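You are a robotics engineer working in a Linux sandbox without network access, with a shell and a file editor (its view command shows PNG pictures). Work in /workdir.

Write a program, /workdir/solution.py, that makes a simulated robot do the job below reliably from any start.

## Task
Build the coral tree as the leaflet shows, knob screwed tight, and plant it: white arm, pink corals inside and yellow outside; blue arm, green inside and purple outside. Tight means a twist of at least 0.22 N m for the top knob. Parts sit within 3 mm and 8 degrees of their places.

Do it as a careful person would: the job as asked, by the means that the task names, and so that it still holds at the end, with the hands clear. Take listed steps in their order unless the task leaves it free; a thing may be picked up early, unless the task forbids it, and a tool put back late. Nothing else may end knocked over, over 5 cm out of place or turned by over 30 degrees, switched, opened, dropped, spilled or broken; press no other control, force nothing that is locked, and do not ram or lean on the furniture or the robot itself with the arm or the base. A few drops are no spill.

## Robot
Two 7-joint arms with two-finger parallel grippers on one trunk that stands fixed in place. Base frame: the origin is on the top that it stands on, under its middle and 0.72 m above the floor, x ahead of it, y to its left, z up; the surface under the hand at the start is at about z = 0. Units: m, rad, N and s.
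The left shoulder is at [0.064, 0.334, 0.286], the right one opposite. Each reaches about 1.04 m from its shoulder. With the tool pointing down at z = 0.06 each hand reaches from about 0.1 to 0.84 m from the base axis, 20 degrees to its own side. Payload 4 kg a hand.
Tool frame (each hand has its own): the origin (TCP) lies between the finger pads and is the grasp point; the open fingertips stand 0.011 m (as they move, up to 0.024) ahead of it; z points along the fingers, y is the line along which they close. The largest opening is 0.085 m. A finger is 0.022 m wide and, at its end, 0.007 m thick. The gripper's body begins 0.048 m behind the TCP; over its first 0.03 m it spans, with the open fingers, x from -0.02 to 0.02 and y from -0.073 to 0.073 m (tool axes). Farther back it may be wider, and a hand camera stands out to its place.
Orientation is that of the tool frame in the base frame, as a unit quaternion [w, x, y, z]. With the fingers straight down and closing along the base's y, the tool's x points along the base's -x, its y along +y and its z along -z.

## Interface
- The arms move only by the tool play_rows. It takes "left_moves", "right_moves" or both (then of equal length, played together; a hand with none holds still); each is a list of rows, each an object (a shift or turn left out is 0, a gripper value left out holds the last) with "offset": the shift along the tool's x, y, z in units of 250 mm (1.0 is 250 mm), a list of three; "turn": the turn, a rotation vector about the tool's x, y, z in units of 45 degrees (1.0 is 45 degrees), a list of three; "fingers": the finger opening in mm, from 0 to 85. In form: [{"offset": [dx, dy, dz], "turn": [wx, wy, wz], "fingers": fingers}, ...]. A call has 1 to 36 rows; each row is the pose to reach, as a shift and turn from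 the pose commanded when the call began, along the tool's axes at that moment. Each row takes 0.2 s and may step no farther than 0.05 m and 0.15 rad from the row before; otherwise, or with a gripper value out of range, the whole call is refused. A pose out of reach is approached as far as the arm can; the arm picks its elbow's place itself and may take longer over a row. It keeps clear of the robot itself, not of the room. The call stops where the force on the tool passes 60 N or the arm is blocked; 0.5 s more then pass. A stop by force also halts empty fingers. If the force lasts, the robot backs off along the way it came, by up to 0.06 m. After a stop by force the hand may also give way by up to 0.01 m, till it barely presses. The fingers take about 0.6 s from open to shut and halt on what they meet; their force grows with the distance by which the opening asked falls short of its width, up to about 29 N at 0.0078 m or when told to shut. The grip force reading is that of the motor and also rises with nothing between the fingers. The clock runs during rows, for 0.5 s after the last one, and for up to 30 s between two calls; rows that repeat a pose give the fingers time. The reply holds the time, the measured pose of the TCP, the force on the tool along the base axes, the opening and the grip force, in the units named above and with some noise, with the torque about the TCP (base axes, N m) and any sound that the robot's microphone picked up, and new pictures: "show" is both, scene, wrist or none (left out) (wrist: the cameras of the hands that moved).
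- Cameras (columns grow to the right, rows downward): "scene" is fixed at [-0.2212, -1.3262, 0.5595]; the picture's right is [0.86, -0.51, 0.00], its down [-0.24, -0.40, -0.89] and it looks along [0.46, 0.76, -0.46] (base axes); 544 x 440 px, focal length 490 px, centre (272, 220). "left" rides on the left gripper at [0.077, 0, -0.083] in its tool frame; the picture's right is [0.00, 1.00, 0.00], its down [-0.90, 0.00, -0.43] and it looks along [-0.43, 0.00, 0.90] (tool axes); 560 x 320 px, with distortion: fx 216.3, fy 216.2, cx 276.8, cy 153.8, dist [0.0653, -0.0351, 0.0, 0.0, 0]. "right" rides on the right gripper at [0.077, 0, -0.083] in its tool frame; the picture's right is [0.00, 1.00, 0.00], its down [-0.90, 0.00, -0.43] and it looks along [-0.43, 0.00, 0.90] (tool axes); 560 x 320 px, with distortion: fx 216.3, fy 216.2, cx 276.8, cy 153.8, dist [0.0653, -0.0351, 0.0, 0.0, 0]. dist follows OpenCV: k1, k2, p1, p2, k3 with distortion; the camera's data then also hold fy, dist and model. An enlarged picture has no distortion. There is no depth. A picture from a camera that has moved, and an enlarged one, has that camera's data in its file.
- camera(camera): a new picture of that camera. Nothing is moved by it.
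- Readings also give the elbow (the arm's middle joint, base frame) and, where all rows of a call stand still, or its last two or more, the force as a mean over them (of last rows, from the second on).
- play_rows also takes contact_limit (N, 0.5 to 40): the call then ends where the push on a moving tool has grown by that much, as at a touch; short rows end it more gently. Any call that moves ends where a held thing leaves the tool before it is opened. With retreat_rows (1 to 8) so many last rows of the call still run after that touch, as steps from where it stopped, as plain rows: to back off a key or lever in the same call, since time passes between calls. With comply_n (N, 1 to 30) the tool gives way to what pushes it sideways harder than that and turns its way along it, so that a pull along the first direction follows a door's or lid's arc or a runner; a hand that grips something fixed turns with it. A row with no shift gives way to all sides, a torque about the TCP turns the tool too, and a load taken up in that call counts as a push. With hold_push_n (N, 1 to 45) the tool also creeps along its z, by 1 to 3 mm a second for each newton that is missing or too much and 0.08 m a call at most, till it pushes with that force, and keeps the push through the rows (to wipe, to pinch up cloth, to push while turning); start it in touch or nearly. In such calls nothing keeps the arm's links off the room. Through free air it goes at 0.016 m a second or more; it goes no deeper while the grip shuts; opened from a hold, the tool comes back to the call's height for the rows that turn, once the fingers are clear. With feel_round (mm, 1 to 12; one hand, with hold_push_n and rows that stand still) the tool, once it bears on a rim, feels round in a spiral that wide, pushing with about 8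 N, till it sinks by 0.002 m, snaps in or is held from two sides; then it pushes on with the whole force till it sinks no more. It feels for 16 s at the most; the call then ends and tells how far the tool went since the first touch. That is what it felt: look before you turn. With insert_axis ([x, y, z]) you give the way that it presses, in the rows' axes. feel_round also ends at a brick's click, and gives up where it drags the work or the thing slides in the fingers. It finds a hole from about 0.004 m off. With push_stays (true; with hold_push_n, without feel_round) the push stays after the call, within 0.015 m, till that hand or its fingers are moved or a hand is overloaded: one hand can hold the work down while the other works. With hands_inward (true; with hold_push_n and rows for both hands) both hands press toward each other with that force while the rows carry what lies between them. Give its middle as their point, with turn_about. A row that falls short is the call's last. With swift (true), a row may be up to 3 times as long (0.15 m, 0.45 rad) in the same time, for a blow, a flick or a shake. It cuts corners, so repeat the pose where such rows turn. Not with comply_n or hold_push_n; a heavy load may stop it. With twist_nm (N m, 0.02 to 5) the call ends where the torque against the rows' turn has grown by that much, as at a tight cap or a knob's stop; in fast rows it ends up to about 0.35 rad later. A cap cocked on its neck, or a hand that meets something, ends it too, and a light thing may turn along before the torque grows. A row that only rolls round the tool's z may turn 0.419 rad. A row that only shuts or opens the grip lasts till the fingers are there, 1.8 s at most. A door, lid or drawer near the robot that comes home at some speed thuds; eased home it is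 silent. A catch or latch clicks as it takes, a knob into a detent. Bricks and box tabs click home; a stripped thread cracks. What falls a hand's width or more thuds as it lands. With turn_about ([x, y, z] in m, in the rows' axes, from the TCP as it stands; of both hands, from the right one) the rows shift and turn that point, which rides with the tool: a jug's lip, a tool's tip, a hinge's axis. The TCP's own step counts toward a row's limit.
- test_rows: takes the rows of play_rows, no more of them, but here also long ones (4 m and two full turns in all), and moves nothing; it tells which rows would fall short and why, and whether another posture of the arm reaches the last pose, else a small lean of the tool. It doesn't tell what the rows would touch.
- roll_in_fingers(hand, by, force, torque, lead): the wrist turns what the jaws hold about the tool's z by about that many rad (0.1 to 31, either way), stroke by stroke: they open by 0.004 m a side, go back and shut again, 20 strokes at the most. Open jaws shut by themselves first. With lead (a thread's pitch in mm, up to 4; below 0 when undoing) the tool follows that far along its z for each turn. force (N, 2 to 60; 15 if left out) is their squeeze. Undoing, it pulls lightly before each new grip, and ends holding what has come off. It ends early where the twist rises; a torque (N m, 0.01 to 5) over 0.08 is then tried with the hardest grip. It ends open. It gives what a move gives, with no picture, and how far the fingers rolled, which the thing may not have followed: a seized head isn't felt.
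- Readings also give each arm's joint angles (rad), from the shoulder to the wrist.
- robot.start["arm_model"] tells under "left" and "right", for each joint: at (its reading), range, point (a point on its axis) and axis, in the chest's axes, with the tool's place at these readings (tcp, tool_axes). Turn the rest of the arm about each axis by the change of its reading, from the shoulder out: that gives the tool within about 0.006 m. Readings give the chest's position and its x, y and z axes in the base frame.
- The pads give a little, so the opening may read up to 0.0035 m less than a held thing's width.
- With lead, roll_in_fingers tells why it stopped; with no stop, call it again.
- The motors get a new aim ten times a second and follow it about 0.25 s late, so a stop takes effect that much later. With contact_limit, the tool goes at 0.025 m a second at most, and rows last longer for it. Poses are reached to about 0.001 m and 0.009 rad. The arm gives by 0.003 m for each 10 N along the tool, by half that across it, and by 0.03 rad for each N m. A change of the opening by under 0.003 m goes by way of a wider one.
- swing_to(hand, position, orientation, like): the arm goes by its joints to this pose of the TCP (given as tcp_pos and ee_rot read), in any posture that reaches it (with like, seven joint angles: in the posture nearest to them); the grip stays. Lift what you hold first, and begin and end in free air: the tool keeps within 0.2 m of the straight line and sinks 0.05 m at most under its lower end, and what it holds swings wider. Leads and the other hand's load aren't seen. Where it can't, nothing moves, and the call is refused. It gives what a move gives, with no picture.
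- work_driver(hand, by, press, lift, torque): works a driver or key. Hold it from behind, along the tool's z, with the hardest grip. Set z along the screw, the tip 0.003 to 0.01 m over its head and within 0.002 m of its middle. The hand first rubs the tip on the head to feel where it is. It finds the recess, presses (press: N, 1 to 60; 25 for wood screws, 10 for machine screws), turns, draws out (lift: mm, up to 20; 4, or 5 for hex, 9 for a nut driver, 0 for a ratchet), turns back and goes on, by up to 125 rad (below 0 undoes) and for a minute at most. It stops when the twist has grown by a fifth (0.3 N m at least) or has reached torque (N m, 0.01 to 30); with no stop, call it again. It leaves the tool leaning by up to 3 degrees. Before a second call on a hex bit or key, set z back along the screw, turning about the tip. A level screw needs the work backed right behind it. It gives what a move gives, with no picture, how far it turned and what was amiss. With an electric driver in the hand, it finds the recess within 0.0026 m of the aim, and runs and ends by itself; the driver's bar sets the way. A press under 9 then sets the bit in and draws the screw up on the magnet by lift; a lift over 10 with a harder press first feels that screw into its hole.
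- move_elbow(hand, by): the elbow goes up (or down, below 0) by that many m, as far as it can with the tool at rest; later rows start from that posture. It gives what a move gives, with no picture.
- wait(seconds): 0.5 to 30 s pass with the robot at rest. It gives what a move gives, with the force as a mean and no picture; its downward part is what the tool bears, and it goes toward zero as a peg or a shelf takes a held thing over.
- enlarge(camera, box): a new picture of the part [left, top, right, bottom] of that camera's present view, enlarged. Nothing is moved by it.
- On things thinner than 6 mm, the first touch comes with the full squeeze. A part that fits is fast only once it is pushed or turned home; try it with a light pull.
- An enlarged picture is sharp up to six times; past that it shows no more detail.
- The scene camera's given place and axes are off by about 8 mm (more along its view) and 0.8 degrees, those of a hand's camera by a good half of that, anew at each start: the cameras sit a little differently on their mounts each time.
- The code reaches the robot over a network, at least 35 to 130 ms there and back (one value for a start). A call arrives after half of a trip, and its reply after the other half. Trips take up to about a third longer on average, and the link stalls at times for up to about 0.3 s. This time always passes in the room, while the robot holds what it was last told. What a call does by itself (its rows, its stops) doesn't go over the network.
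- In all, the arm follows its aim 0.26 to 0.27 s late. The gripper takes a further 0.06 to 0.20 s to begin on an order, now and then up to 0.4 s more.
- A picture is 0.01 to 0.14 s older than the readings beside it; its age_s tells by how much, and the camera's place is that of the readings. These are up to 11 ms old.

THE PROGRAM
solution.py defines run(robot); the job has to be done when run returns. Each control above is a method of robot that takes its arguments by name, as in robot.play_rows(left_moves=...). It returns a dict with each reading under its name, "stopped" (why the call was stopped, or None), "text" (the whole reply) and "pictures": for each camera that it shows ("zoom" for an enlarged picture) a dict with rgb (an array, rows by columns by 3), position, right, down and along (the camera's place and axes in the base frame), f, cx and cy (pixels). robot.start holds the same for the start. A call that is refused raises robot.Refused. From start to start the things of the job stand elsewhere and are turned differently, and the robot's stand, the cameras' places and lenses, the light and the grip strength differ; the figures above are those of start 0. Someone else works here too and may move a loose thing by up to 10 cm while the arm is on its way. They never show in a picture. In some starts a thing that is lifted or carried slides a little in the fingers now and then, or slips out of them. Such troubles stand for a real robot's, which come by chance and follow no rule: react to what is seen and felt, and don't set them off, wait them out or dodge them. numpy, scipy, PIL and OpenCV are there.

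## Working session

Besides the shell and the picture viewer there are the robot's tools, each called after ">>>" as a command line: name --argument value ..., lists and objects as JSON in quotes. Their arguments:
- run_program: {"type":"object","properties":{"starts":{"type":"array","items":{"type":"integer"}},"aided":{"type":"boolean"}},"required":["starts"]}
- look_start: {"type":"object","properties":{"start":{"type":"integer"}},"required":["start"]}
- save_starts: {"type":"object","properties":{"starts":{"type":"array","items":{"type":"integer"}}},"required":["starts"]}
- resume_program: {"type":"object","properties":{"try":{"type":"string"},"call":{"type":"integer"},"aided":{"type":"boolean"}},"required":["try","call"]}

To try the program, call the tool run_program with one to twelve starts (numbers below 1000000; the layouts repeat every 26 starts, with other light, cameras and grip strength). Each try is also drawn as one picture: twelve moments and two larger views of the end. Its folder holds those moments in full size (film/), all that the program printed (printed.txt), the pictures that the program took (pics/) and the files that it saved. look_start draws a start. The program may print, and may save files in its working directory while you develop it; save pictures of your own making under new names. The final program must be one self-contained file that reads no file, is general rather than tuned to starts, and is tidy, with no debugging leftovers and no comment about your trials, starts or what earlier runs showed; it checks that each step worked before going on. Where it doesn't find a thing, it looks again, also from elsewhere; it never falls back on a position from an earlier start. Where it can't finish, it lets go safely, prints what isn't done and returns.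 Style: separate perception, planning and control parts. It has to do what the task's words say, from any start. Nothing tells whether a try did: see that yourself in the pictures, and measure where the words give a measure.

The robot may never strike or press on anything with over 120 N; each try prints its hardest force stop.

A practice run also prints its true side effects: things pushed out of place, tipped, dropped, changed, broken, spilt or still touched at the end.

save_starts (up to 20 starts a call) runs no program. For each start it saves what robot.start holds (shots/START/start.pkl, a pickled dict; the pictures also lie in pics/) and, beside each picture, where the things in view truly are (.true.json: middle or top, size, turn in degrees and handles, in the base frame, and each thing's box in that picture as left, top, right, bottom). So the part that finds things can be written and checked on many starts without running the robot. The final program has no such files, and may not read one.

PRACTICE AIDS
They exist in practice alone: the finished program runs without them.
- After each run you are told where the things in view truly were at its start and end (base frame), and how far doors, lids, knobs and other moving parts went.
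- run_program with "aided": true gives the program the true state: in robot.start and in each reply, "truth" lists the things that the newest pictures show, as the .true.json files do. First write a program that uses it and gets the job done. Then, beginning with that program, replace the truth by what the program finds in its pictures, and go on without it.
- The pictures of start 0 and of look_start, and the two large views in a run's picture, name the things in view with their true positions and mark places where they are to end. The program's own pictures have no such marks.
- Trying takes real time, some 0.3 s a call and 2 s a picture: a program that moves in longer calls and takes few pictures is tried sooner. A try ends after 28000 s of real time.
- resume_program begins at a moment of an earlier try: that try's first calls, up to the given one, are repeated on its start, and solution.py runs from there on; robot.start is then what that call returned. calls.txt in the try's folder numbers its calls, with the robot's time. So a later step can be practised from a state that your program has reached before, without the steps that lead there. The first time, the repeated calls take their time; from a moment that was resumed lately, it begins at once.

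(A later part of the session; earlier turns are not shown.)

```bash
cd /workdir && cat src/4_scene.py
```

```text
def find_leaflet(views, stand):
    """The middle of the leaflet's foot. It leans back behind the stand, where the views agree on its print."""
    across, up = np.meshgrid(np.arange(-0.36, 0.36, 0.003), np.arange(0.01, 0.14, 0.003))
    face = np.dstack([up * math.cos(LEAFLET_SLOPE), across, up * math.sin(LEAFLET_SLOPE)])
    prints = [(view.cue("white", 1.5) - view.cue("white", 6)) * ~view.mask(view.hand_solids) for view in views]
    window = np.ones(round(LEAFLET_WIDTH / 0.003))
    best = (-math.inf, None)
    for x, yaw in itertools.product(np.arange(0.07, 0.34, 0.005), np.arange(-12, 13, 2) * DEGREE):
        foot = on_table(stand[0, 3] + x, stand[1, 3], yaw)
        pixels = [view.project(apply(foot, face)) for view in views]
        patches = np.array([sample(image, at) * view.contains(at) for view, image, at in zip(views, prints, pixels)])
        agreement = (patches.sum(0) ** 2 - (patches ** 2).sum(0)).sum(0)
        score = np.convolve(agreement, window, "same")
        if score.max() > best[0]:
            best = (score.max(), foot @ shift(y=across[0, score > 0.98 * score.max()].mean() if score.max() > 0 else 0))
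    return best[1]


def leaning_wall(foot, width):
    """A thick wall that rises from the y axis of this frame and leans back toward its x, like a leaflet."""
    run = UNKNOWN_HEIGHT / math.tan(LEAFLET_SLOPE)
    face = block((0, 0.15), (-width / 2, width / 2), (0, UNKNOWN_HEIGHT / math.sin(LEAFLET_SLOPE)))
    back = block((run, 1.0), (-width / 2, width / 2), (0, UNKNOWN_HEIGHT))
    return [face.moved(foot @ turn(Y * (np.pi / 2 - LEAFLET_SLOPE))), back.moved(foot)]


LANDMARKS = (STAND, BLUE_ARM, WHITE_ARM, TAG, KNOB, TRAY)
UNKNOWN_HEIGHT = 0.3        # what stands on parts of the table that have not been looked at may be this tall
SURROUNDINGS = [block((-1, 1), (-2, 2), (-0.1, 0)), block((0.72, 1), (-2, 2), (0, 1.5))]    # table, and beyond it


@dataclass(eq=False)
class Thing:
    kind: Kind
    pose: np.ndarray
    base: "Thing" = None        # what it sits on, if not on the table
    state: str = "loose"        # or "held", "lost" or "fitted"

    @property
    def stands(self):
        """Whether it rests at a known place."""
        return self.state in ("loose", "fitted") and (self.base is None or self.base.stands)

    @property
    def is_toppled(self):
        return bool(self.pose[2, 2] < 0.7)

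    @property
    def root(self):
        """The lowest thing of the stack that it belongs to."""
        return self.base.root if self.base else self

    @property
    def solids(self):
        return [solid.moved(self.pose) for solid in self.kind.solids]

    @property
    def middle(self):
        return apply(self.pose, self.kind.middle)

    def lose(self):
        self.state, self.base = "lost", None


class Scene:
    """What is known of the things on the table."""

    def __init__(self, fixtures):
        self.things = []
        self.fixtures = fixtures
        self.leaflet = []
        self.span = ()          # the stretch of y in which the table is known to hold nothing but the kit
        self.unknown = [block((-0.3, 1), (-2, 2), (0, UNKNOWN_HEIGHT))]

    def all(self, kind, state=None):
        return [thing for thing in self.things if thing.kind is kind and state in (None, thing.state)]

    def missing(self):
        return [kind for kind in dict.fromkeys(KIT) if len(self.all(kind)) < KIT.count(kind)]

    def lost(self):
        return [thing for thing in self.things if thing.state == "lost"]

    def standing(self, without=()):
        return [thing for thing in self.things if thing.stands and thing not in without]

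    def lying_about(self, without=()):
        """The parts that lie on the table by themselves."""
        return [thing for thing in self.standing(without) if thing.base is None and thing.kind not in (STAND, TRAY)]

    def obstacles(self, without=()):
        solids = SURROUNDINGS + TRUNK + self.leaflet + self.unknown
        for thing in self.standing(without):
            solids += [solid.grown(0.002) for solid in thing.solids] if thing in self.lying_about() else thing.solids
        return solids

    def blockers(self, thing=None, level=0.0):
        """What may hide the thing, or anything that rests at that level, from a camera."""
        floor = (thing.solids[0].low[2] if thing else level) + 0.003
        others = [other for other in self.things if other is not thing and (other.stands or other.state == "held")]
        solids = self.fixtures + self.leaflet + [solid for other in others for solid in other.solids]
        return [solid for solid in solids if solid.high[2] > floor]

    def move(self, thing, pose):
        """Notes a thing's new pose; what sits on it goes along."""
        change = pose @ inverse(thing.pose)
        thing.pose = pose
        for other in self.things:
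            if other.base is thing:
                self.move(other, change @ other.pose)

    @contextmanager
    def supposing(self, poses):
        """For the time being, takes these things to be at those poses."""
        before = {thing: thing.pose for thing in poses}
        for thing in poses:
            thing.pose = poses[thing]
        yield
        for thing in poses:
            thing.pose = before[thing]

    def sight(self, views, thing, spread=0.012, swivel=0.15):
        """The best fit of the thing at or near its noted pose, rated by edges and colour."""
        kind, blockers = thing.kind, self.blockers(thing)
        rough = search(views[0], kind, thing.pose, spread, turns_within(kind, swivel * bool(kind.fits)), blockers)
        there, near = (by_colour(refine(views, kind, pose, blockers), kind, blockers) for pose in (thing.pose, rough))
        return near if near.quality > there.quality + 0.1 else there

    def sight_above(self, views, kind, seat, most):
        """The best fit of the kind in that seat, or straight above it by so much at the most."""
        blockers = self.blockers(level=seat[2, 3])
        fits = [refine(views, close_up(kind), shift(z=height) @ seat, blockers, None, RISING) for height in np.arange(0, most, 0.005)]
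        return max((by_colour(seen, close_up(kind), blockers) for seen in fits), key=lambda s: s.quality)

    def update(self, views, thing):
        """Corrects the thing's pose if it shows clearly. Gives whether it shows at all."""
        seen = self.sight(views, thing)
        if seen.quality > 0.6:
            self.move(thing, seen.pose)
        return seen.quality > 0.42 and distance(seen.pose, thing.pose) < 0.003

    def follow(self, view, thing):
        """Leans the thing's pose toward what a glimpse of it shows. Gives False if the two disagree."""
        seen = self.sight([view], thing, 0.008, 0.0)
        agrees = seen.quality > 0.4 and distance(seen.pose, thing.pose) < 0.0025
        if agrees and seen.quality > 0.78:
            self.move(thing, thing.pose @ twist(0.4 * step_between(thing.pose, seen.pose)))
        return agrees or seen.in_sight < 0.2

    def update_by_hole(self, view, base, place):
        """Shifts the base to where the view shows its hole for a peg. Gives False if the hole is not there."""
        seen = locate(view, peg_hole(base.kind.colour), base.pose @ place, self.blockers(base), 0.01, 0.0)
        if seen.quality > 0.75 and seen.in_sight > 0.6:
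            self.move(base.root, frame((seen.pose - base.pose @ place)[:3, 3]) @ base.root.pose)
        return seen.quality > 0.6 or seen.in_sight < 0.6

    def is_at_hand(self, view, thing):
        """Whether the thing lies between the open fingers, as far as the view can tell."""
        seen = locate(view, close_up(thing.kind), thing.pose, self.blockers(thing), 0.003, 0.0)
        return seen.quality > 0.3 or seen.in_sight < 0.25

    def lacks(self, views, coral):
        """Whether the coral's place is in sight and its colour does not show there."""
        shares, weights = crown_shares(views, [coral.pose], self.blockers(coral))
        return weights[0] > 0.01 and shares[0, CORALS.index(coral.kind)] < 0.05

    def review(self, views):
        """Updates the things that views from above ought to show plainly, and notes those that are gone."""
        for thing in self.standing():
            blockers, least = self.blockers(thing), 0.3 if thing.kind is STAND else 0.5
            plain = [view for view in views if (view.eye - thing.middle)[2] > 0.85 * np.linalg.norm(view.eye - thing.middle)
                     and outline(view, thing.kind, thing.pose, blockers)[3] > least]
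            if not (plain and thing.stands):
                continue
            if thing.kind.peg:
                if self.lacks(plain, thing):
                    thing.lose()
            elif thing.base and thing.kind in ARMS:
                self.move(thing, refine(plain, thing.kind, thing.pose, blockers, None, TURNING, (0.007, 0.003, 0.0015)).pose)
            elif not thing.base and not self.update(plain, thing):
                thing.lose()

    def level_at(self, point):
        """The height of the face that a thing with its middle at this point would rest on, or be sunk in."""
        tops = [thing.solids[0] for thing in self.standing() if thing.kind.size[0] > 0.04]
        return max([0.0] + [solid.high[2] for solid in tops
                            if solid.low[2] < point[2] and solid.gap(np.r_[point[:2], solid.high[2]]) < 0.001])

    def seats(self, kind):
        """The empty seats that a thing of this kind can drop into, each as (base, place, whether it belongs there)."""
        seats = [(base, step.seat, step.kind is kind) for step in STEPS for base in self.all(step.base)
                 if step.kind is kind or kind.peg and step.kind.peg]
        seats += [(tray, hole, False) for tray in self.all(TRAY) for hole in TRAY_HOLES if kind.peg]
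        return [(base, place, belongs) for base, place, belongs in seats
                if base.stands and all(distance(base.pose @ place, thing.pose) > 0.004 for thing in self.standing())]

    def candidates(self, views, kind, is_anywhere=False):
        """Sightings of the kind where nothing else is known to be, best first: upright on the table, or anywhere."""
        found = []
        for level in {0.0} | {round(thing.solids[0].high[2], 3) for thing in self.standing()
                              if is_anywhere and thing.kind.size[0] > 0.05 and thing.kind.colour != kind.colour}:
            blockers = self.blockers(level=level)
            for rest in rests(kind)[:1 + is_anywhere]:
                for seen in (detect_corals(views, kind, blockers, level) if kind.peg else
                             detect_parts(views, kind, blockers, shift(z=level) @ rest)):
                    if abs(self.level_at(apply(seen.pose, kind.middle)) - level) < 0.002:
                        found.append(replace(seen, quality=seen.quality * self.plausibility(views, kind, seen.pose)))
        return apart(found, kind)

    def plausibility(self, views, kind, pose):
        """A factor on the quality of a sighting. The tray is told from other dark boxes by its corals."""
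        factor = 1.0 if abs(pose[2, 3]) < 0.001 else 0.85
        if kind is TRAY:
            planted = sum(len(self.all(coral, "fitted")) for coral in CORALS)
            factor *= 0.5 + min(0.9, 2 * np.sort(coral_shares(views, pose).max(1))[min(planted, 7):].mean())
        if kind not in LANDMARKS and any(solid.gap(pose[:3, 3]) < 0.01 for solid in self.unknown):
            factor *= 0.7
        return factor

    def settle(self, thing, pose):
        """Notes that a lost thing has been found at this pose."""
        alike = [pose @ turn(Z * by) for by in np.linspace(0, 2 * np.pi, thing.kind.fits or 1, endpoint=False)]
        self.move(thing, min(alike, key=lambda each: angle(each, thing.pose)))
        for base, place, belongs in self.seats(thing.kind):
            off = (base.pose @ place - pose)[:3, 3]
            if pose[2, 2] > 0.99 and math.hypot(*off[:2]) < 0.008 and abs(off[2]) < 0.002 + thing.kind.peg:
                thing.pose, thing.base = base.pose @ place, base
                thing.state = "fitted" if belongs and thing.kind is not KNOB else "loose"
                return
        thing.state = "loose"
        self.fence()

    def discover(self, views, kinds, least=0.56):
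        """Adds the things of these kinds that are still missing and show clearly in the views."""
        for kind in kinds:
            for seen in self.candidates(views, kind) if kind in self.missing() else ():
                if seen.quality > least and kind in self.missing() and all(
                        distance(seen.pose, twin.pose) > 0.9 * kind.size[1] for twin in self.all(kind)):
                    self.things.append(Thing(kind, seen.pose))

    def read_tray(self, views):
        """Notes which coral stands in which hole of the tray."""
        tray = self.all(TRAY)[0]
        _, kinds = linear_sum_assignment(np.tile(coral_shares(views, tray.pose), 2), maximize=True)
        self.things = [thing for thing in self.things if thing.kind not in CORALS]
        self.things += [Thing(CORALS[k % 4], tray.pose @ hole, tray) for k, hole in zip(kinds, TRAY_HOLES)]

    def calibrate(self, views, is_first=True):
        """Calibrates the camera that took these views on the well-marked things that several of them show.

        The first camera also measures these things; the second one is fitted to that.
        """
        for spread in (0.025, 0.006):
            groups = {}
            for thing in self.standing():
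                if thing.kind in LANDMARKS:
                    blockers = self.blockers(thing)
                    group = [locate(view, thing.kind, thing.pose, blockers, spread, 0.03) for view in views
                             if outline(view, thing.kind, thing.pose, blockers)[3] > 0.5]
                    groups[thing] = [seen for seen in group if seen.quality > 0.5]
            groups = {thing: group for thing, group in groups.items() if len(group) > 1}
            if not groups:
                return False
            poses = fit_camera(views[0].camera, list(groups.values()), None if is_first else [thing.pose for thing in groups])
            for thing, pose in zip(groups, poses) if is_first else ():
                self.move(thing, pose)
            for view in views:
                view.refresh()
        return True

    def note_leaflet(self, views):
        """Walls in the leaflet, and all that lies farther back than its top edge."""
        foot = find_leaflet(views, self.all(STAND)[0].pose)
        behind = block((foot[0, 3] + 0.18, 2), (-2, 2), (0, UNKNOWN_HEIGHT + 0.03))
        self.leaflet = leaning_wall(foot, LEAFLET_WIDTH + 0.04) + [behind]

    def free_holes(self, tray, coral):
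        others = self.standing([tray, coral])
        return [hole for hole in TRAY_HOLES if all(distance(tray.pose @ hole, other.pose) > 0.03 for other in others)]

    def fence(self):
        """Takes the table between the outermost things of the kit as known, and walls in the rest."""
        ys = [y for thing in self.standing() for solid in thing.solids for y in (solid.low[1], solid.high[1])]
        ys += self.span
        self.span = (min(ys), max(ys))
        self.unknown = (leaning_wall(on_table(0.3, min(ys) - 0.04, -np.pi / 2), 1.2)
                        + leaning_wall(on_table(0.3, max(ys) + 0.04, np.pi / 2), 1.2))


def crown_shares(views, poses, blockers=()):
    """For corals at these poses: how much of each coral's colour shows at their crowns, and how well they are seen."""
    points = np.array([apply(pose, ball((0, 0, 0.022), 0.008)) for pose in poses])
    total, weights = np.zeros((len(points), len(CORALS))), np.full(len(points), 1e-6)
    for view in views:
        pixels, sights = view.project(points), view.eye - points.mean(1)
        weight = (sights[:, 2] / np.linalg.norm(sights, axis=1)) ** 6 * view.contains(pixels).all(1)
        weight *= ~hidden(view.eye, points.mean(1), view.hand_solids + list(blockers), 0.003)
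        total += np.transpose([sample(view.likeness(kind.colour), pixels).mean(1) * weight for kind in CORALS])
        weights += weight
    return total / weights[:, None], weights


def coral_shares(views, tray):
    """For each hole of a tray at that pose, how much of each coral's colour shows above it."""
    return crown_shares(views, tray @ TRAY_HOLES)[0]
```

```bash
cd /workdir && cat src/3_perception.py
```

```text
# ======================================================================================
# Perception
# ======================================================================================

# For each cue: its weights on red, green and blue, and the relative step at a clear edge.
CUES = {
    "white": ((0.33, 0.34, 0.33), 0.22),
    "dark": ((-0.33, -0.34, -0.33), 0.45),
    "slate": ((-1, 0, 1), 0.14),
    "blue": ((-1, 0, 1), 0.5),
    "warm": ((1, 0, -1), 0.5),
    "yellow": ((0.5, 0.5, -1), 0.4),
    "orange": ((1, -0.7, -0.3), 0.5),
    "pink": ((0.8, -1, 0.2), 0.25),
    "green": ((-0.5, 1, -0.5), 0.25),
    "purple": ((0.4, -1, 0.6), 0.25),
}


class Camera:
    """What has been learnt of a hand's camera: its true seat on its mount, and its colour cast."""

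    def __init__(self):
        self.error = np.zeros(6)
        self.gains = None
        self.is_calibrated = False


class View:
    """An undistorted picture of a hand's camera."""

    def __init__(self, picture, camera, tool, hand_solids):
        self.camera, self.tool, self.hand_solids = camera, tool, hand_solids
        self.raw = picture["rgb"]
        self.given = camera_place(picture)
        self.focal, self.centre = picture["f"], np.array([picture["cx"], picture["cy"]]) - 0.5
        self.size = np.array(self.raw.shape[1::-1])
        self._images = {}
        self.refresh()

    def refresh(self):
        """Takes over the camera's newest calibration."""
        self.pose = self.given @ twist(self.camera.error)
        self.eye = self.pose[:3, 3]
        self.rgb = self.raw.astype(np.float32) * (1 if self.camera.gains is None else self.camera.gains)
        self._images.clear()

    def balance(self):
        """Sets the camera's gains so that the table in this wide view is grey."""
        self.camera.gains = self.table_colour().mean() / self.table_colour()
        self.refresh()

    def project(self, points, pose=None):
        pose = self.pose if pose is None else pose
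        local = (points - pose[:3, 3]) @ pose[:3, :3]
        return self.centre + self.focal * local[..., :2] / np.maximum(local[..., 2:], 1e-3)

    def scale(self, point):
        """Pixels for each metre at that point."""
        return self.focal / max((point - self.eye) @ self.pose[:3, 2], 0.02)

    def contains(self, pixels, border=3):
        return ((pixels >= border) & (pixels < self.size - 1 - border)).all(-1)

    def cue(self, name, blur=0.7):
        key = (name, round(blur, 1))
        if key not in self._images:
            self._images[key] = cv2.GaussianBlur(self.rgb @ np.float32(CUES[name][0]), (0, 0), key[1])
        return self._images[key]

    def steps(self, name, blur):
        """The cue's gradient, scaled so that a clear edge has a length of one."""
        key = (name, round(blur, 1), "steps")
        if key not in self._images:
            cue = self.cue(name, blur)
            gradient = np.dstack([cv2.Sobel(cue, -1, 1, 0), cv2.Sobel(cue, -1, 0, 1)]) / 8
            gain = 2.2 * np.hypot(blur, 1.0) / CUES[name][1] / (self.cue("white", blur) + 15)
            self._images[key] = (gradient * gain[..., None]).astype(np.float32)
        return self._images[key]

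    def mask(self, solids):
        """The pixels that these solids cover."""
        mask = np.zeros(self.raw.shape[:2], np.uint8)
        for solid in solids:
            corners = solid.corners()
            if ((corners - self.eye) @ self.pose[:3, 2]).min() > 0.005:
                cv2.fillConvexPoly(mask, cv2.convexHull(self.project(corners).astype(np.int32)), 1)
        return mask > 0

    def table_colour(self):
        """The commonest colour that is not dark, which is that of the table in a wide view."""
        if "table" not in self._images:
            pixels = self.rgb[~self.mask(self.hand_solids)][::7]
            light = pixels.mean(1)
            low, high = np.percentile(light, (40, 80))
            self._images["table"] = np.median(pixels[(light >= low) & (light <= high)], axis=0)
        return self._images["table"]

    def likeness(self, colour):
        """For each pixel, from 0 to 1, how well it goes with that colour."""
        def ramp(value, low, high):
            return np.clip((value - low) / (high - low), 0, 1)

        def over(a, b):
            return (a - b) / (a + b + 12)

        if colour in self._images:
            return self._images[colour]
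        r, g, b = cv2.split(self.rgb)
        light = (r + g + b) / self.table_colour().sum()
        rules = {
            "white": lambda: ramp(light, 0.3, 1.3) * ramp(abs(over(r, b)), 0.3, 0.15),
            "dark": lambda: ramp(light, 0.52, 0.2),
            "slate": lambda: ramp(over(b, r), 0.04, 0.1) * ramp(over(b, r), 0.4, 0.3) * ramp(light, 0.2, 0.35),
            "blue": lambda: ramp(over(b, r), 0.25, 0.4) * ramp(over(g, r), 0.05, 0.15),
            "yellow": lambda: ramp(over(g, b), 0.16, 0.3) * ramp(over(r, g), 0.3, 0.2) * ramp(over(r, g), -0.06, 0),
            "orange": lambda: ramp(over(r, g), 0.2, 0.35) * ramp(over(g, b), 0.0, 0.12),
            "pink": lambda: (ramp(over(r, g), 0.08, 0.16) * ramp(over(b, g), 0.0, 0.05)
                             * ramp(abs(over(r, b) - 0.19), 0.22, 0.16)),
            "green": lambda: ramp(over(g, r), 0.04, 0.1) * ramp(over(g, b), 0.04, 0.12),
            "purple": lambda: ramp(over(b, g), 0.18, 0.3) * ramp(over(r, g), 0.02, 0.08) * ramp(over(b, r), 0.05, 0.15),
        }
        return self._images.setdefault(colour, rules[colour]().astype(np.float32))


def camera_place(picture):
    axes = np.array([picture["right"], picture["down"], picture["along"]]).T
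    return frame(picture["position"], Rotation.from_matrix(axes).as_matrix())


def sample(image, pixels):
    """The image's values at a two-dimensional array of pixel positions."""
    return cv2.remap(image, pixels.astype(np.float32), None, cv2.INTER_LINEAR, borderMode=cv2.BORDER_REPLICATE)


def outline(view, kind, pose, blockers, count=160):
    """Points on the kind's contours that the view would show, in the kind's frame.

    Gives the points, their inward normals in the picture, their contours' numbers, and the share in sight.
    """
    eye = apply(inverse(pose), view.eye)
    loops = []
    for number, contour in enumerate(kind.contours):
        sight = eye - contour.corners.mean(0)
        if contour.facing is None or sight @ contour.facing > 0.15 * np.linalg.norm(sight):
            pixels = view.project(apply(pose, contour.corners))
            order = cv2.convexHull(pixels.astype(np.float32), returnPoints=False)[:, 0]
            order = np.r_[order, order[0]]
            along = np.r_[0, np.cumsum(np.linalg.norm(np.diff(pixels[order], axis=0), axis=1) + 1e-9)]
            loops.append((number, contour.corners[order], pixels[order], along))
    density = count / max(sum(math.sqrt(loop[3][-1]) for loop in loops), 1)
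    points, normals, numbers = [np.zeros((0, 3))], [np.zeros((0, 2))], [np.zeros(0, int)]
    for number, corners, pixels, along in loops:
        n = int(np.clip(along[-1] / np.clip(math.sqrt(along[-1]) / density, 1.5, 10), 8, 600))
        at = (np.arange(n) + 0.5) * along[-1] / n
        side = np.searchsorted(along, at) - 1
        length = np.diff(along)[side, None]
        points.append(corners[side] + (corners[side + 1] - corners[side]) * (at - along[side])[:, None] / length)
        normals.append((pixels[side + 1] - pixels[side])[:, ::-1] * (-1, 1) / length)
        numbers.append(np.full(n, number))
    points, normals, numbers = map(np.concatenate, (points, normals, numbers))
    placed = apply(pose, points)
    seen = view.contains(view.project(placed))
    seen[seen] = ~hidden(view.eye, placed[seen], view.hand_solids + list(blockers), 0.0015)
    return points[seen], normals[seen], numbers[seen], seen.mean() if len(seen) else 0.0


@dataclass(eq=False)
class Edges:
    """Edges found in a view, each with the point of the kind's contours that it belongs to."""
    view: View
    points: np.ndarray
    normals: np.ndarray
    numbers: np.ndarray
    pixels: np.ndarray
    strength: np.ndarray
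    trust: np.ndarray       # low where a dark thing meets its own shadow
    in_sight: float

    def misses(self, pose, camera_pose=None):
        """By how many pixels each point lies inside its edge."""
        return ((self.view.project(apply(pose, self.points), camera_pose) - self.pixels) * self.normals).sum(1)


def find_edges(view, kind, pose, blockers, reach):
    """Looks across each contour, `reach` to either side, for the step in the contour's cue."""
    points, normals, numbers, in_sight = outline(view, kind, pose, blockers)
    pixels = view.project(apply(pose, points))
    if kind is SHORT_COLLAR:    # the walls of its hole are as light as its top, so no rim shows above them
        wall = ((view.project(apply(pose, points * (1, 1, 0) + kind.middle)) - pixels) * normals).sum(1)
        points, normals, numbers, pixels = (each[(numbers == 0) | (wall < 0)] for each in (points, normals, numbers, pixels))
    strength = np.zeros(len(points))
    span = max(2.0, reach * view.scale(apply(pose, kind.middle)))
    offsets = np.arange(-np.ceil(span) - 2.5, np.ceil(span) + 2.6, 0.5)
    for number in np.unique(numbers):
        cues, mine = kind.contours[number].cues.split(), numbers == number
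        lines = pixels[mine, None] + normals[mine, None] * offsets[:, None]
        aside = normals[mine, None, ::-1] * (1.2, -1.2)
        profiles = np.array([sum(sample(view.cue(cue), lines + k * aside) for k in (-1, 0, 1)) / 3 / CUES[cue][1]
                             for cue in cues])
        light = sample(view.cue("white"), lines)[:, 5:-5]
        slope = profiles[..., 6:-2] - profiles[..., 2:-6]
        before, here, after = slope[..., :-2], slope[..., 1:-1], slope[..., 2:]
        contrast = (profiles[..., 10:] - profiles[..., :-10]) / (light + 15)
        contrast = np.where((here >= before) & (here > after) & (here > 0), contrast, 0)
        best = np.argmax(contrast.max(0) * np.exp(-(offsets[5:-5] / span) ** 2), axis=1)
        each = np.arange(len(best))
        at = (contrast.argmax(0)[each, best], each, best)
        fine = 0.25 * (after[at] - before[at]) / np.maximum(2 * here[at] - before[at] - after[at], 1e-6)
        pixels[mine] += normals[mine] * (offsets[5:-5][best] + np.clip(fine, -0.25, 0.25))[:, None]
        strength[mine] = np.clip((contrast[at] - 0.2) / 0.6, 0, 1)
    at_foot = apply(pose, points)[:, 2] < min(kind.solids[0].moved(pose).low[2], PLATE_TOP) + 0.002
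    return Edges(view, points, normals, numbers, pixels, strength,
                 strength * np.where(at_foot & (kind.colour == "dark"), 0.05, 1), in_sight)


@dataclass(eq=False)
class Sighting:
    pose: np.ndarray
    quality: float          # the share of the contours in sight that lies on edges
    edges: list

    @property
    def in_sight(self):
        return max(e.in_sight for e in self.edges)


PLANAR, ROCKING = (0.02, 0.02, 0, 0, 0, 0.5), (0.02, 0.02, 0, 0, 0.1, 0.5)
TURNING, RISING = (0, 0, 0, 0, 0, 0.05), (0.001, 0.001, 0.02, 0, 0, 0.05)


def refine(views, kind, pose, blockers=(), plane=None, freedom=PLANAR, reaches=(0.003, 0.0015, 0.001)):
    """Fits the kind's contours to the edges near them.

    `freedom` tells how far the thing may shift along and turn about the axes of `plane`, by default the table's.
    """
    plane = frame(apply(pose, kind.middle)) if plane is None else plane
    moves = np.diag(freedom)[np.nonzero(freedom)]
    local = inverse(plane) @ pose
    amounts = np.zeros(len(moves))
    scales = [view.scale(plane[:3, 3]) for view in views]
    tolerances = [max(0.7, 0.0003 * scale) for scale in scales]
    for reach in reaches:
        edges = [find_edges(view, kind, pose, blockers, reach) for view in views]
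        trust = np.concatenate([e.trust for e in edges])

        def misses(values):
            moved = plane @ twist(values @ moves) @ local
            return np.concatenate([e.misses(moved) / t for e, t in zip(edges, tolerances)])

        for softness in (reach / 0.0007, 1.5, 1.0):
            now = misses(amounts)
            slopes = np.array([(misses(amounts + d) - now) / 1e-3 for d in np.eye(len(moves)) * 1e-3])
            weighted = slopes * trust / (1 + (now / softness) ** 2)
            amounts -= np.linalg.solve(weighted @ slopes.T + 10 * np.eye(len(moves)), weighted @ now + 10 * amounts)
        pose = plane @ twist(amounts @ moves) @ local
    strength = np.concatenate([e.strength for e in edges])
    quality = np.mean(strength * np.exp(-(misses(amounts) / 2) ** 2)) if len(strength) >= 12 else 0.0
    return Sighting(pose, float(quality), edges)


def search(view, kind, pose, spread, turns, blockers=(), plane=None):
    """The pose that suits the view best among shifts of up to `spread` in the plane and those turns in it."""
    plane = frame(apply(pose, kind.middle)) if plane is None else plane
    scale = view.scale(plane[:3, 3])
    step = max(spread / 8, 0.001, 1.2 / scale)
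    line = np.arange(-np.ceil(spread / step), np.ceil(spread / step) + 1) * step
    shifts = np.array(list(itertools.product(line, line))) @ plane[:3, :2].T
    best = (-np.inf, pose)
    for by in turns:
        turned = plane @ turn(Z * by) @ inverse(plane) @ pose
        points, normals, numbers, _ = outline(view, kind, turned, blockers, 80)
        total = np.zeros(len(shifts))
        for number in np.unique(numbers):
            mine = numbers == number
            pixels = view.project(apply(turned, points[mine]) + shifts[:, None])
            steps = np.array([sample(view.steps(cue, max(0.7, 0.45 * step * scale)), pixels)
                              for cue in kind.contours[number].cues.split()])
            across = (steps * normals[mine]).sum(-1)
            along = abs(steps[..., 0] * normals[mine, 1] - steps[..., 1] * normals[mine, 0])
            total += (np.tanh(np.maximum(across - 0.5 * along, 0).max(0) * 0.8) * view.contains(pixels)).sum(1)
        score = total / (len(points) + 5) - 0.02 * np.linalg.norm(shifts, axis=1) / spread
        if score.max() > best[0]:
            best = (score.max(), frame(shifts[score.argmax()]) @ turned)
    return best[1]


def turns_within(kind, limit):
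    """Turns of up to `limit` to either side, close enough to each other for a search."""
    n = int(np.ceil(limit / min(0.003 / kind.radius, 0.12)))
    return sorted(np.linspace(-limit, limit, 2 * n + 1), key=abs)


def locate(view, kind, pose, blockers=(), spread=0.010, swivel=0.1, plane=None):
    """Finds a thing that is near that pose."""
    rough = search(view, kind, pose, spread, turns_within(kind, swivel), blockers, plane)
    return refine([view], kind, rough, blockers, plane)


def between_pads(kind, in_hand):
    """A pose in the tool frame as the shut pads leave it: centred between them and square to them."""
    closing = in_hand[1, :3]
    across = closing * (1, 1, 0) if kind.is_round else np.round(closing)
    across = in_hand[:3, :3] @ across / np.linalg.norm(across)
    squared = turn(np.cross(across, Y)) @ in_hand
    return shift(y=-apply(squared, kind.middle)[1]) @ squared


def locate_held(view, kind, in_hand):
    """Finds a held thing, which may have slid along the pads."""
    pads = view.tool @ frame(0.014 * Z, np.transpose([Z, X, Y]))
    return locate(view, close_up(kind), view.tool @ in_hand, spread=0.008, swivel=0.3, plane=pads)


def colour_share(view, kind, pose, blockers=()):
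    """How well the pixels just within the kind's outline go with its colour."""
    points, normals, numbers, _ = outline(view, kind, pose, blockers)
    own = np.array([c.cues.startswith(kind.colour) and not c.is_hole for c in kind.contours])[numbers]
    if not own.any():
        return 0.0
    pixels = view.project(apply(pose, points[own])) + normals[own] * 0.0023 * view.scale(apply(pose, kind.middle))
    return float(sample(view.likeness(kind.colour), pixels[None]).mean())


def by_colour(seen, kind, blockers):
    """The sighting, rated down if its colour is not that of the kind."""
    share = np.mean([colour_share(edges.view, kind, seen.pose, blockers) for edges in seen.edges])
    return replace(seen, quality=seen.quality * min(1.0, share / 0.55))


def table_map(view, image, height, cell, blockers=()):
    """The image as seen from straight above, for things of that height: (map, where it is valid, cell places)."""
    xs = np.arange(-0.12, 0.66, cell)
    ys = view.eye[1] + np.arange(-0.66, 0.66, cell)
    places = np.dstack(np.meshgrid(xs, ys) + (np.full((len(ys), len(xs)), height),))
    pixels = view.project(places)
    valid = view.contains(pixels) & (sample(view.mask(view.hand_solids + list(blockers)).astype(np.float32), pixels) == 0)
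    left, top, width, rows = cv2.boundingRect(valid.astype(np.uint8))
    part = np.s_[top:top + max(rows, 1), left:left + max(width, 1)]
    return sample(image, pixels[part]), valid[part], places[part]


def stencil(kind, pose, cell):
    """A filter that answers to the kind's colour within its outline from above, and not around it or in its holes."""
    half = int((kind.radius + 0.012) / cell)
    body, holes = np.zeros((2, 2 * half + 1, 2 * half + 1), np.uint8)
    for contour in kind.contours:
        if contour.is_hole or contour.cues.startswith(kind.colour):
            corners = (apply(pose, contour.corners) - apply(pose, kind.middle))[:, :2] / cell + half
            cv2.fillConvexPoly(holes if contour.is_hole else body,
                               cv2.convexHull(np.round(corners * 16).astype(np.int32)), 1, shift=4)
    holes = cv2.erode(holes, np.ones((2, 2), np.uint8)) * (kind.colour != "dark")
    around = cv2.dilate(body, np.ones((2 * int(0.008 / cell) + 1,) * 2, np.uint8)) - body
    face = body * (1 - holes)
    hole_weight = 0.6 if holes.sum() > 4 else 0.0
    return (face / face.sum() - hole_weight * holes / max(holes.sum(), 1)
            - (1 - hole_weight) * around / around.sum()).astype(np.float32)


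def detect(view, kind, blockers, rest, most=5):
    """Sightings of the kind anywhere in the view, in the pose `rest` shifted and turned on the level."""
    cell = 0.002 if kind.radius < 0.05 else 0.004
    middle = apply(rest, kind.middle)
    height = kind.solids[0].moved(rest).high[2] if kind.contours[0].facing is not None else middle[2]
    likeness, valid, places = table_map(view, view.likeness(kind.colour), height, cell, blockers)
    if valid.sum() < 100:
        return []
    likeness = np.where(valid, likeness, np.median(likeness[valid]))
    period = 2 * np.pi / (kind.fits or 24) if rest[2, 2] > 0.99 else 2 * np.pi
    yaws = np.linspace(0, period, int(np.ceil(period / min(0.012 / kind.radius, 0.27))), endpoint=False)
    answers = np.array([cv2.filter2D(likeness, -1, stencil(kind, turn(Z * yaw) @ rest, cell),
                                     borderType=cv2.BORDER_REPLICATE) for yaw in yaws])
    best = answers.max(0) * valid
    sightings = []
    for _ in range(most):
        at = np.unravel_index(best.argmax(), best.shape)
        if best[at] < 0.15:
            break
        best[np.linalg.norm(places - places[at], axis=2) < max(0.02, kind.size[1] / 2)] = 0
        pose = on_table(*places[at][:2], yaws[answers[:, at[0], at[1]].argmax()]) @ shift(*-middle[:2]) @ rest
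        swivel = period / 2 if kind.radius < 0.05 and kind.fits else period / len(yaws)
        seen = by_colour(locate(view, kind, pose, blockers, 0.004 + 2 * cell, swivel), kind, blockers)
        seen.quality *= min(1.0, seen.in_sight / 0.7)
        sightings.append(seen)
    return sightings


def apart(sightings, kind):
    """The sightings from the best on, without those that are at the place of a better one."""
    kept = []
    for seen in sorted(sightings, key=lambda s: -s.quality):
        if all(distance(seen.pose @ frame(kind.middle), other.pose @ frame(kind.middle)) > 0.015 for other in kept):
            kept.append(seen)
    return kept


def detect_parts(views, kind, blockers, rest):
    """Like detect, but each sighting is fitted and rated in all views that show it."""
    for seen in apart([seen for view in views for seen in detect(view, kind, blockers, rest) if seen.quality > 0.35], kind):
        showing = [view for view in views if outline(view, kind, seen.pose, blockers)[3] > 0.8 * seen.in_sight]
        seen = by_colour(refine(showing or [seen.edges[0].view], kind, seen.pose, blockers), kind, blockers)
        yield replace(seen, quality=seen.quality * min(1.0, seen.in_sight / 0.7))


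def crowns(view, kind, blockers, height, cell=0.0015):
    """The middles of the patches, taken to be at that height, that have the colour and size of this coral's crown."""
    likeness, valid, places = table_map(view, view.likeness(kind.colour), height, cell, blockers)
    mask = cv2.morphologyEx(np.uint8(likeness > 0.4), cv2.MORPH_CLOSE, np.ones((3, 3)))
    _, labels, boxes, _ = cv2.connectedComponentsWithStats(mask * valid)
    return [places[labels == k].mean(0) for k, (_, _, *sides, area) in enumerate(boxes)
            if k and area * cell ** 2 > 0.00015 and 0.012 < min(sides) * cell and max(sides) * cell < 0.055]


def detect_corals(views, kind, blockers, level):
    """Sightings of the coral on a face of that height. It lies on its side if disc and peg show beside the crown."""
    def lying(view, crown, tilt):
        on_rim = frame(crown * (1, 1, 0) + Z * (level + 0.014)) @ shift(x=0.005 - kind.extras[0].pose[2, 3])
        own = turn(Y * tilt) @ shift(z=-0.007)
        pose = search(view, kind, on_rim @ own, 0.008, np.arange(0, 360, 10) * DEGREE, blockers, frame(crown))
        return refine(views, kind, pose, blockers, pose @ inverse(own), ROCKING)

    for view in views:
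        for crown in crowns(view, kind, blockers, level + 0.02):
            seen = max((lying(view, crown, tilt * DEGREE) for tilt in (62, 76, 90, 102)), key=lambda s: s.quality)
            upright = Sighting(frame(crown * (1, 1, 0) + Z * (level + kind.peg)), 0.7, seen.edges)
            yield replace(seen, quality=seen.quality + 0.3) if seen.quality > 0.45 else upright


def fit_camera(camera, groups, known=None):
    """Finds the camera's seat on its mount. Each group holds one thing's sightings; gives the things' poses.

    `known` holds their poses as another camera has measured them.
    """
    starts = known or [max(group, key=lambda s: s.quality).pose for group in groups]
    expected = np.r_[0.004, 0.004, 0.008, 0.008, 0.008, 0.008,
                     np.tile((2e-5, 2e-5, 2e-4, 0.0003) if known else (1, 1, 1, 0.0003), len(groups))]

    def poses_of(values):
        return [pose @ on_table(*own[:3]) for pose, own in zip(starts, values[6:].reshape(-1, 4))]

    def misses(values):
        seat, rows = twist(values[:6]), []
        for group, pose, swell in zip(groups, poses_of(values), values[9::4]):
            for sighting in group:
                edges = sighting.edges[0]
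                off = edges.misses(pose, edges.view.given @ seat) / edges.view.scale(pose[:3, 3]) + swell
                rows.append(off[edges.trust > 0.6])
        return np.concatenate(rows)

    guess = np.r_[camera.error, np.zeros(4 * len(groups))]
    best = least_squares(lambda values: np.r_[misses(values) / 0.0004, values / expected], guess,
                         loss="soft_l1", x_scale=1e-3, max_nfev=40).x
    camera.error = best[:6]
    return poses_of(best)
```

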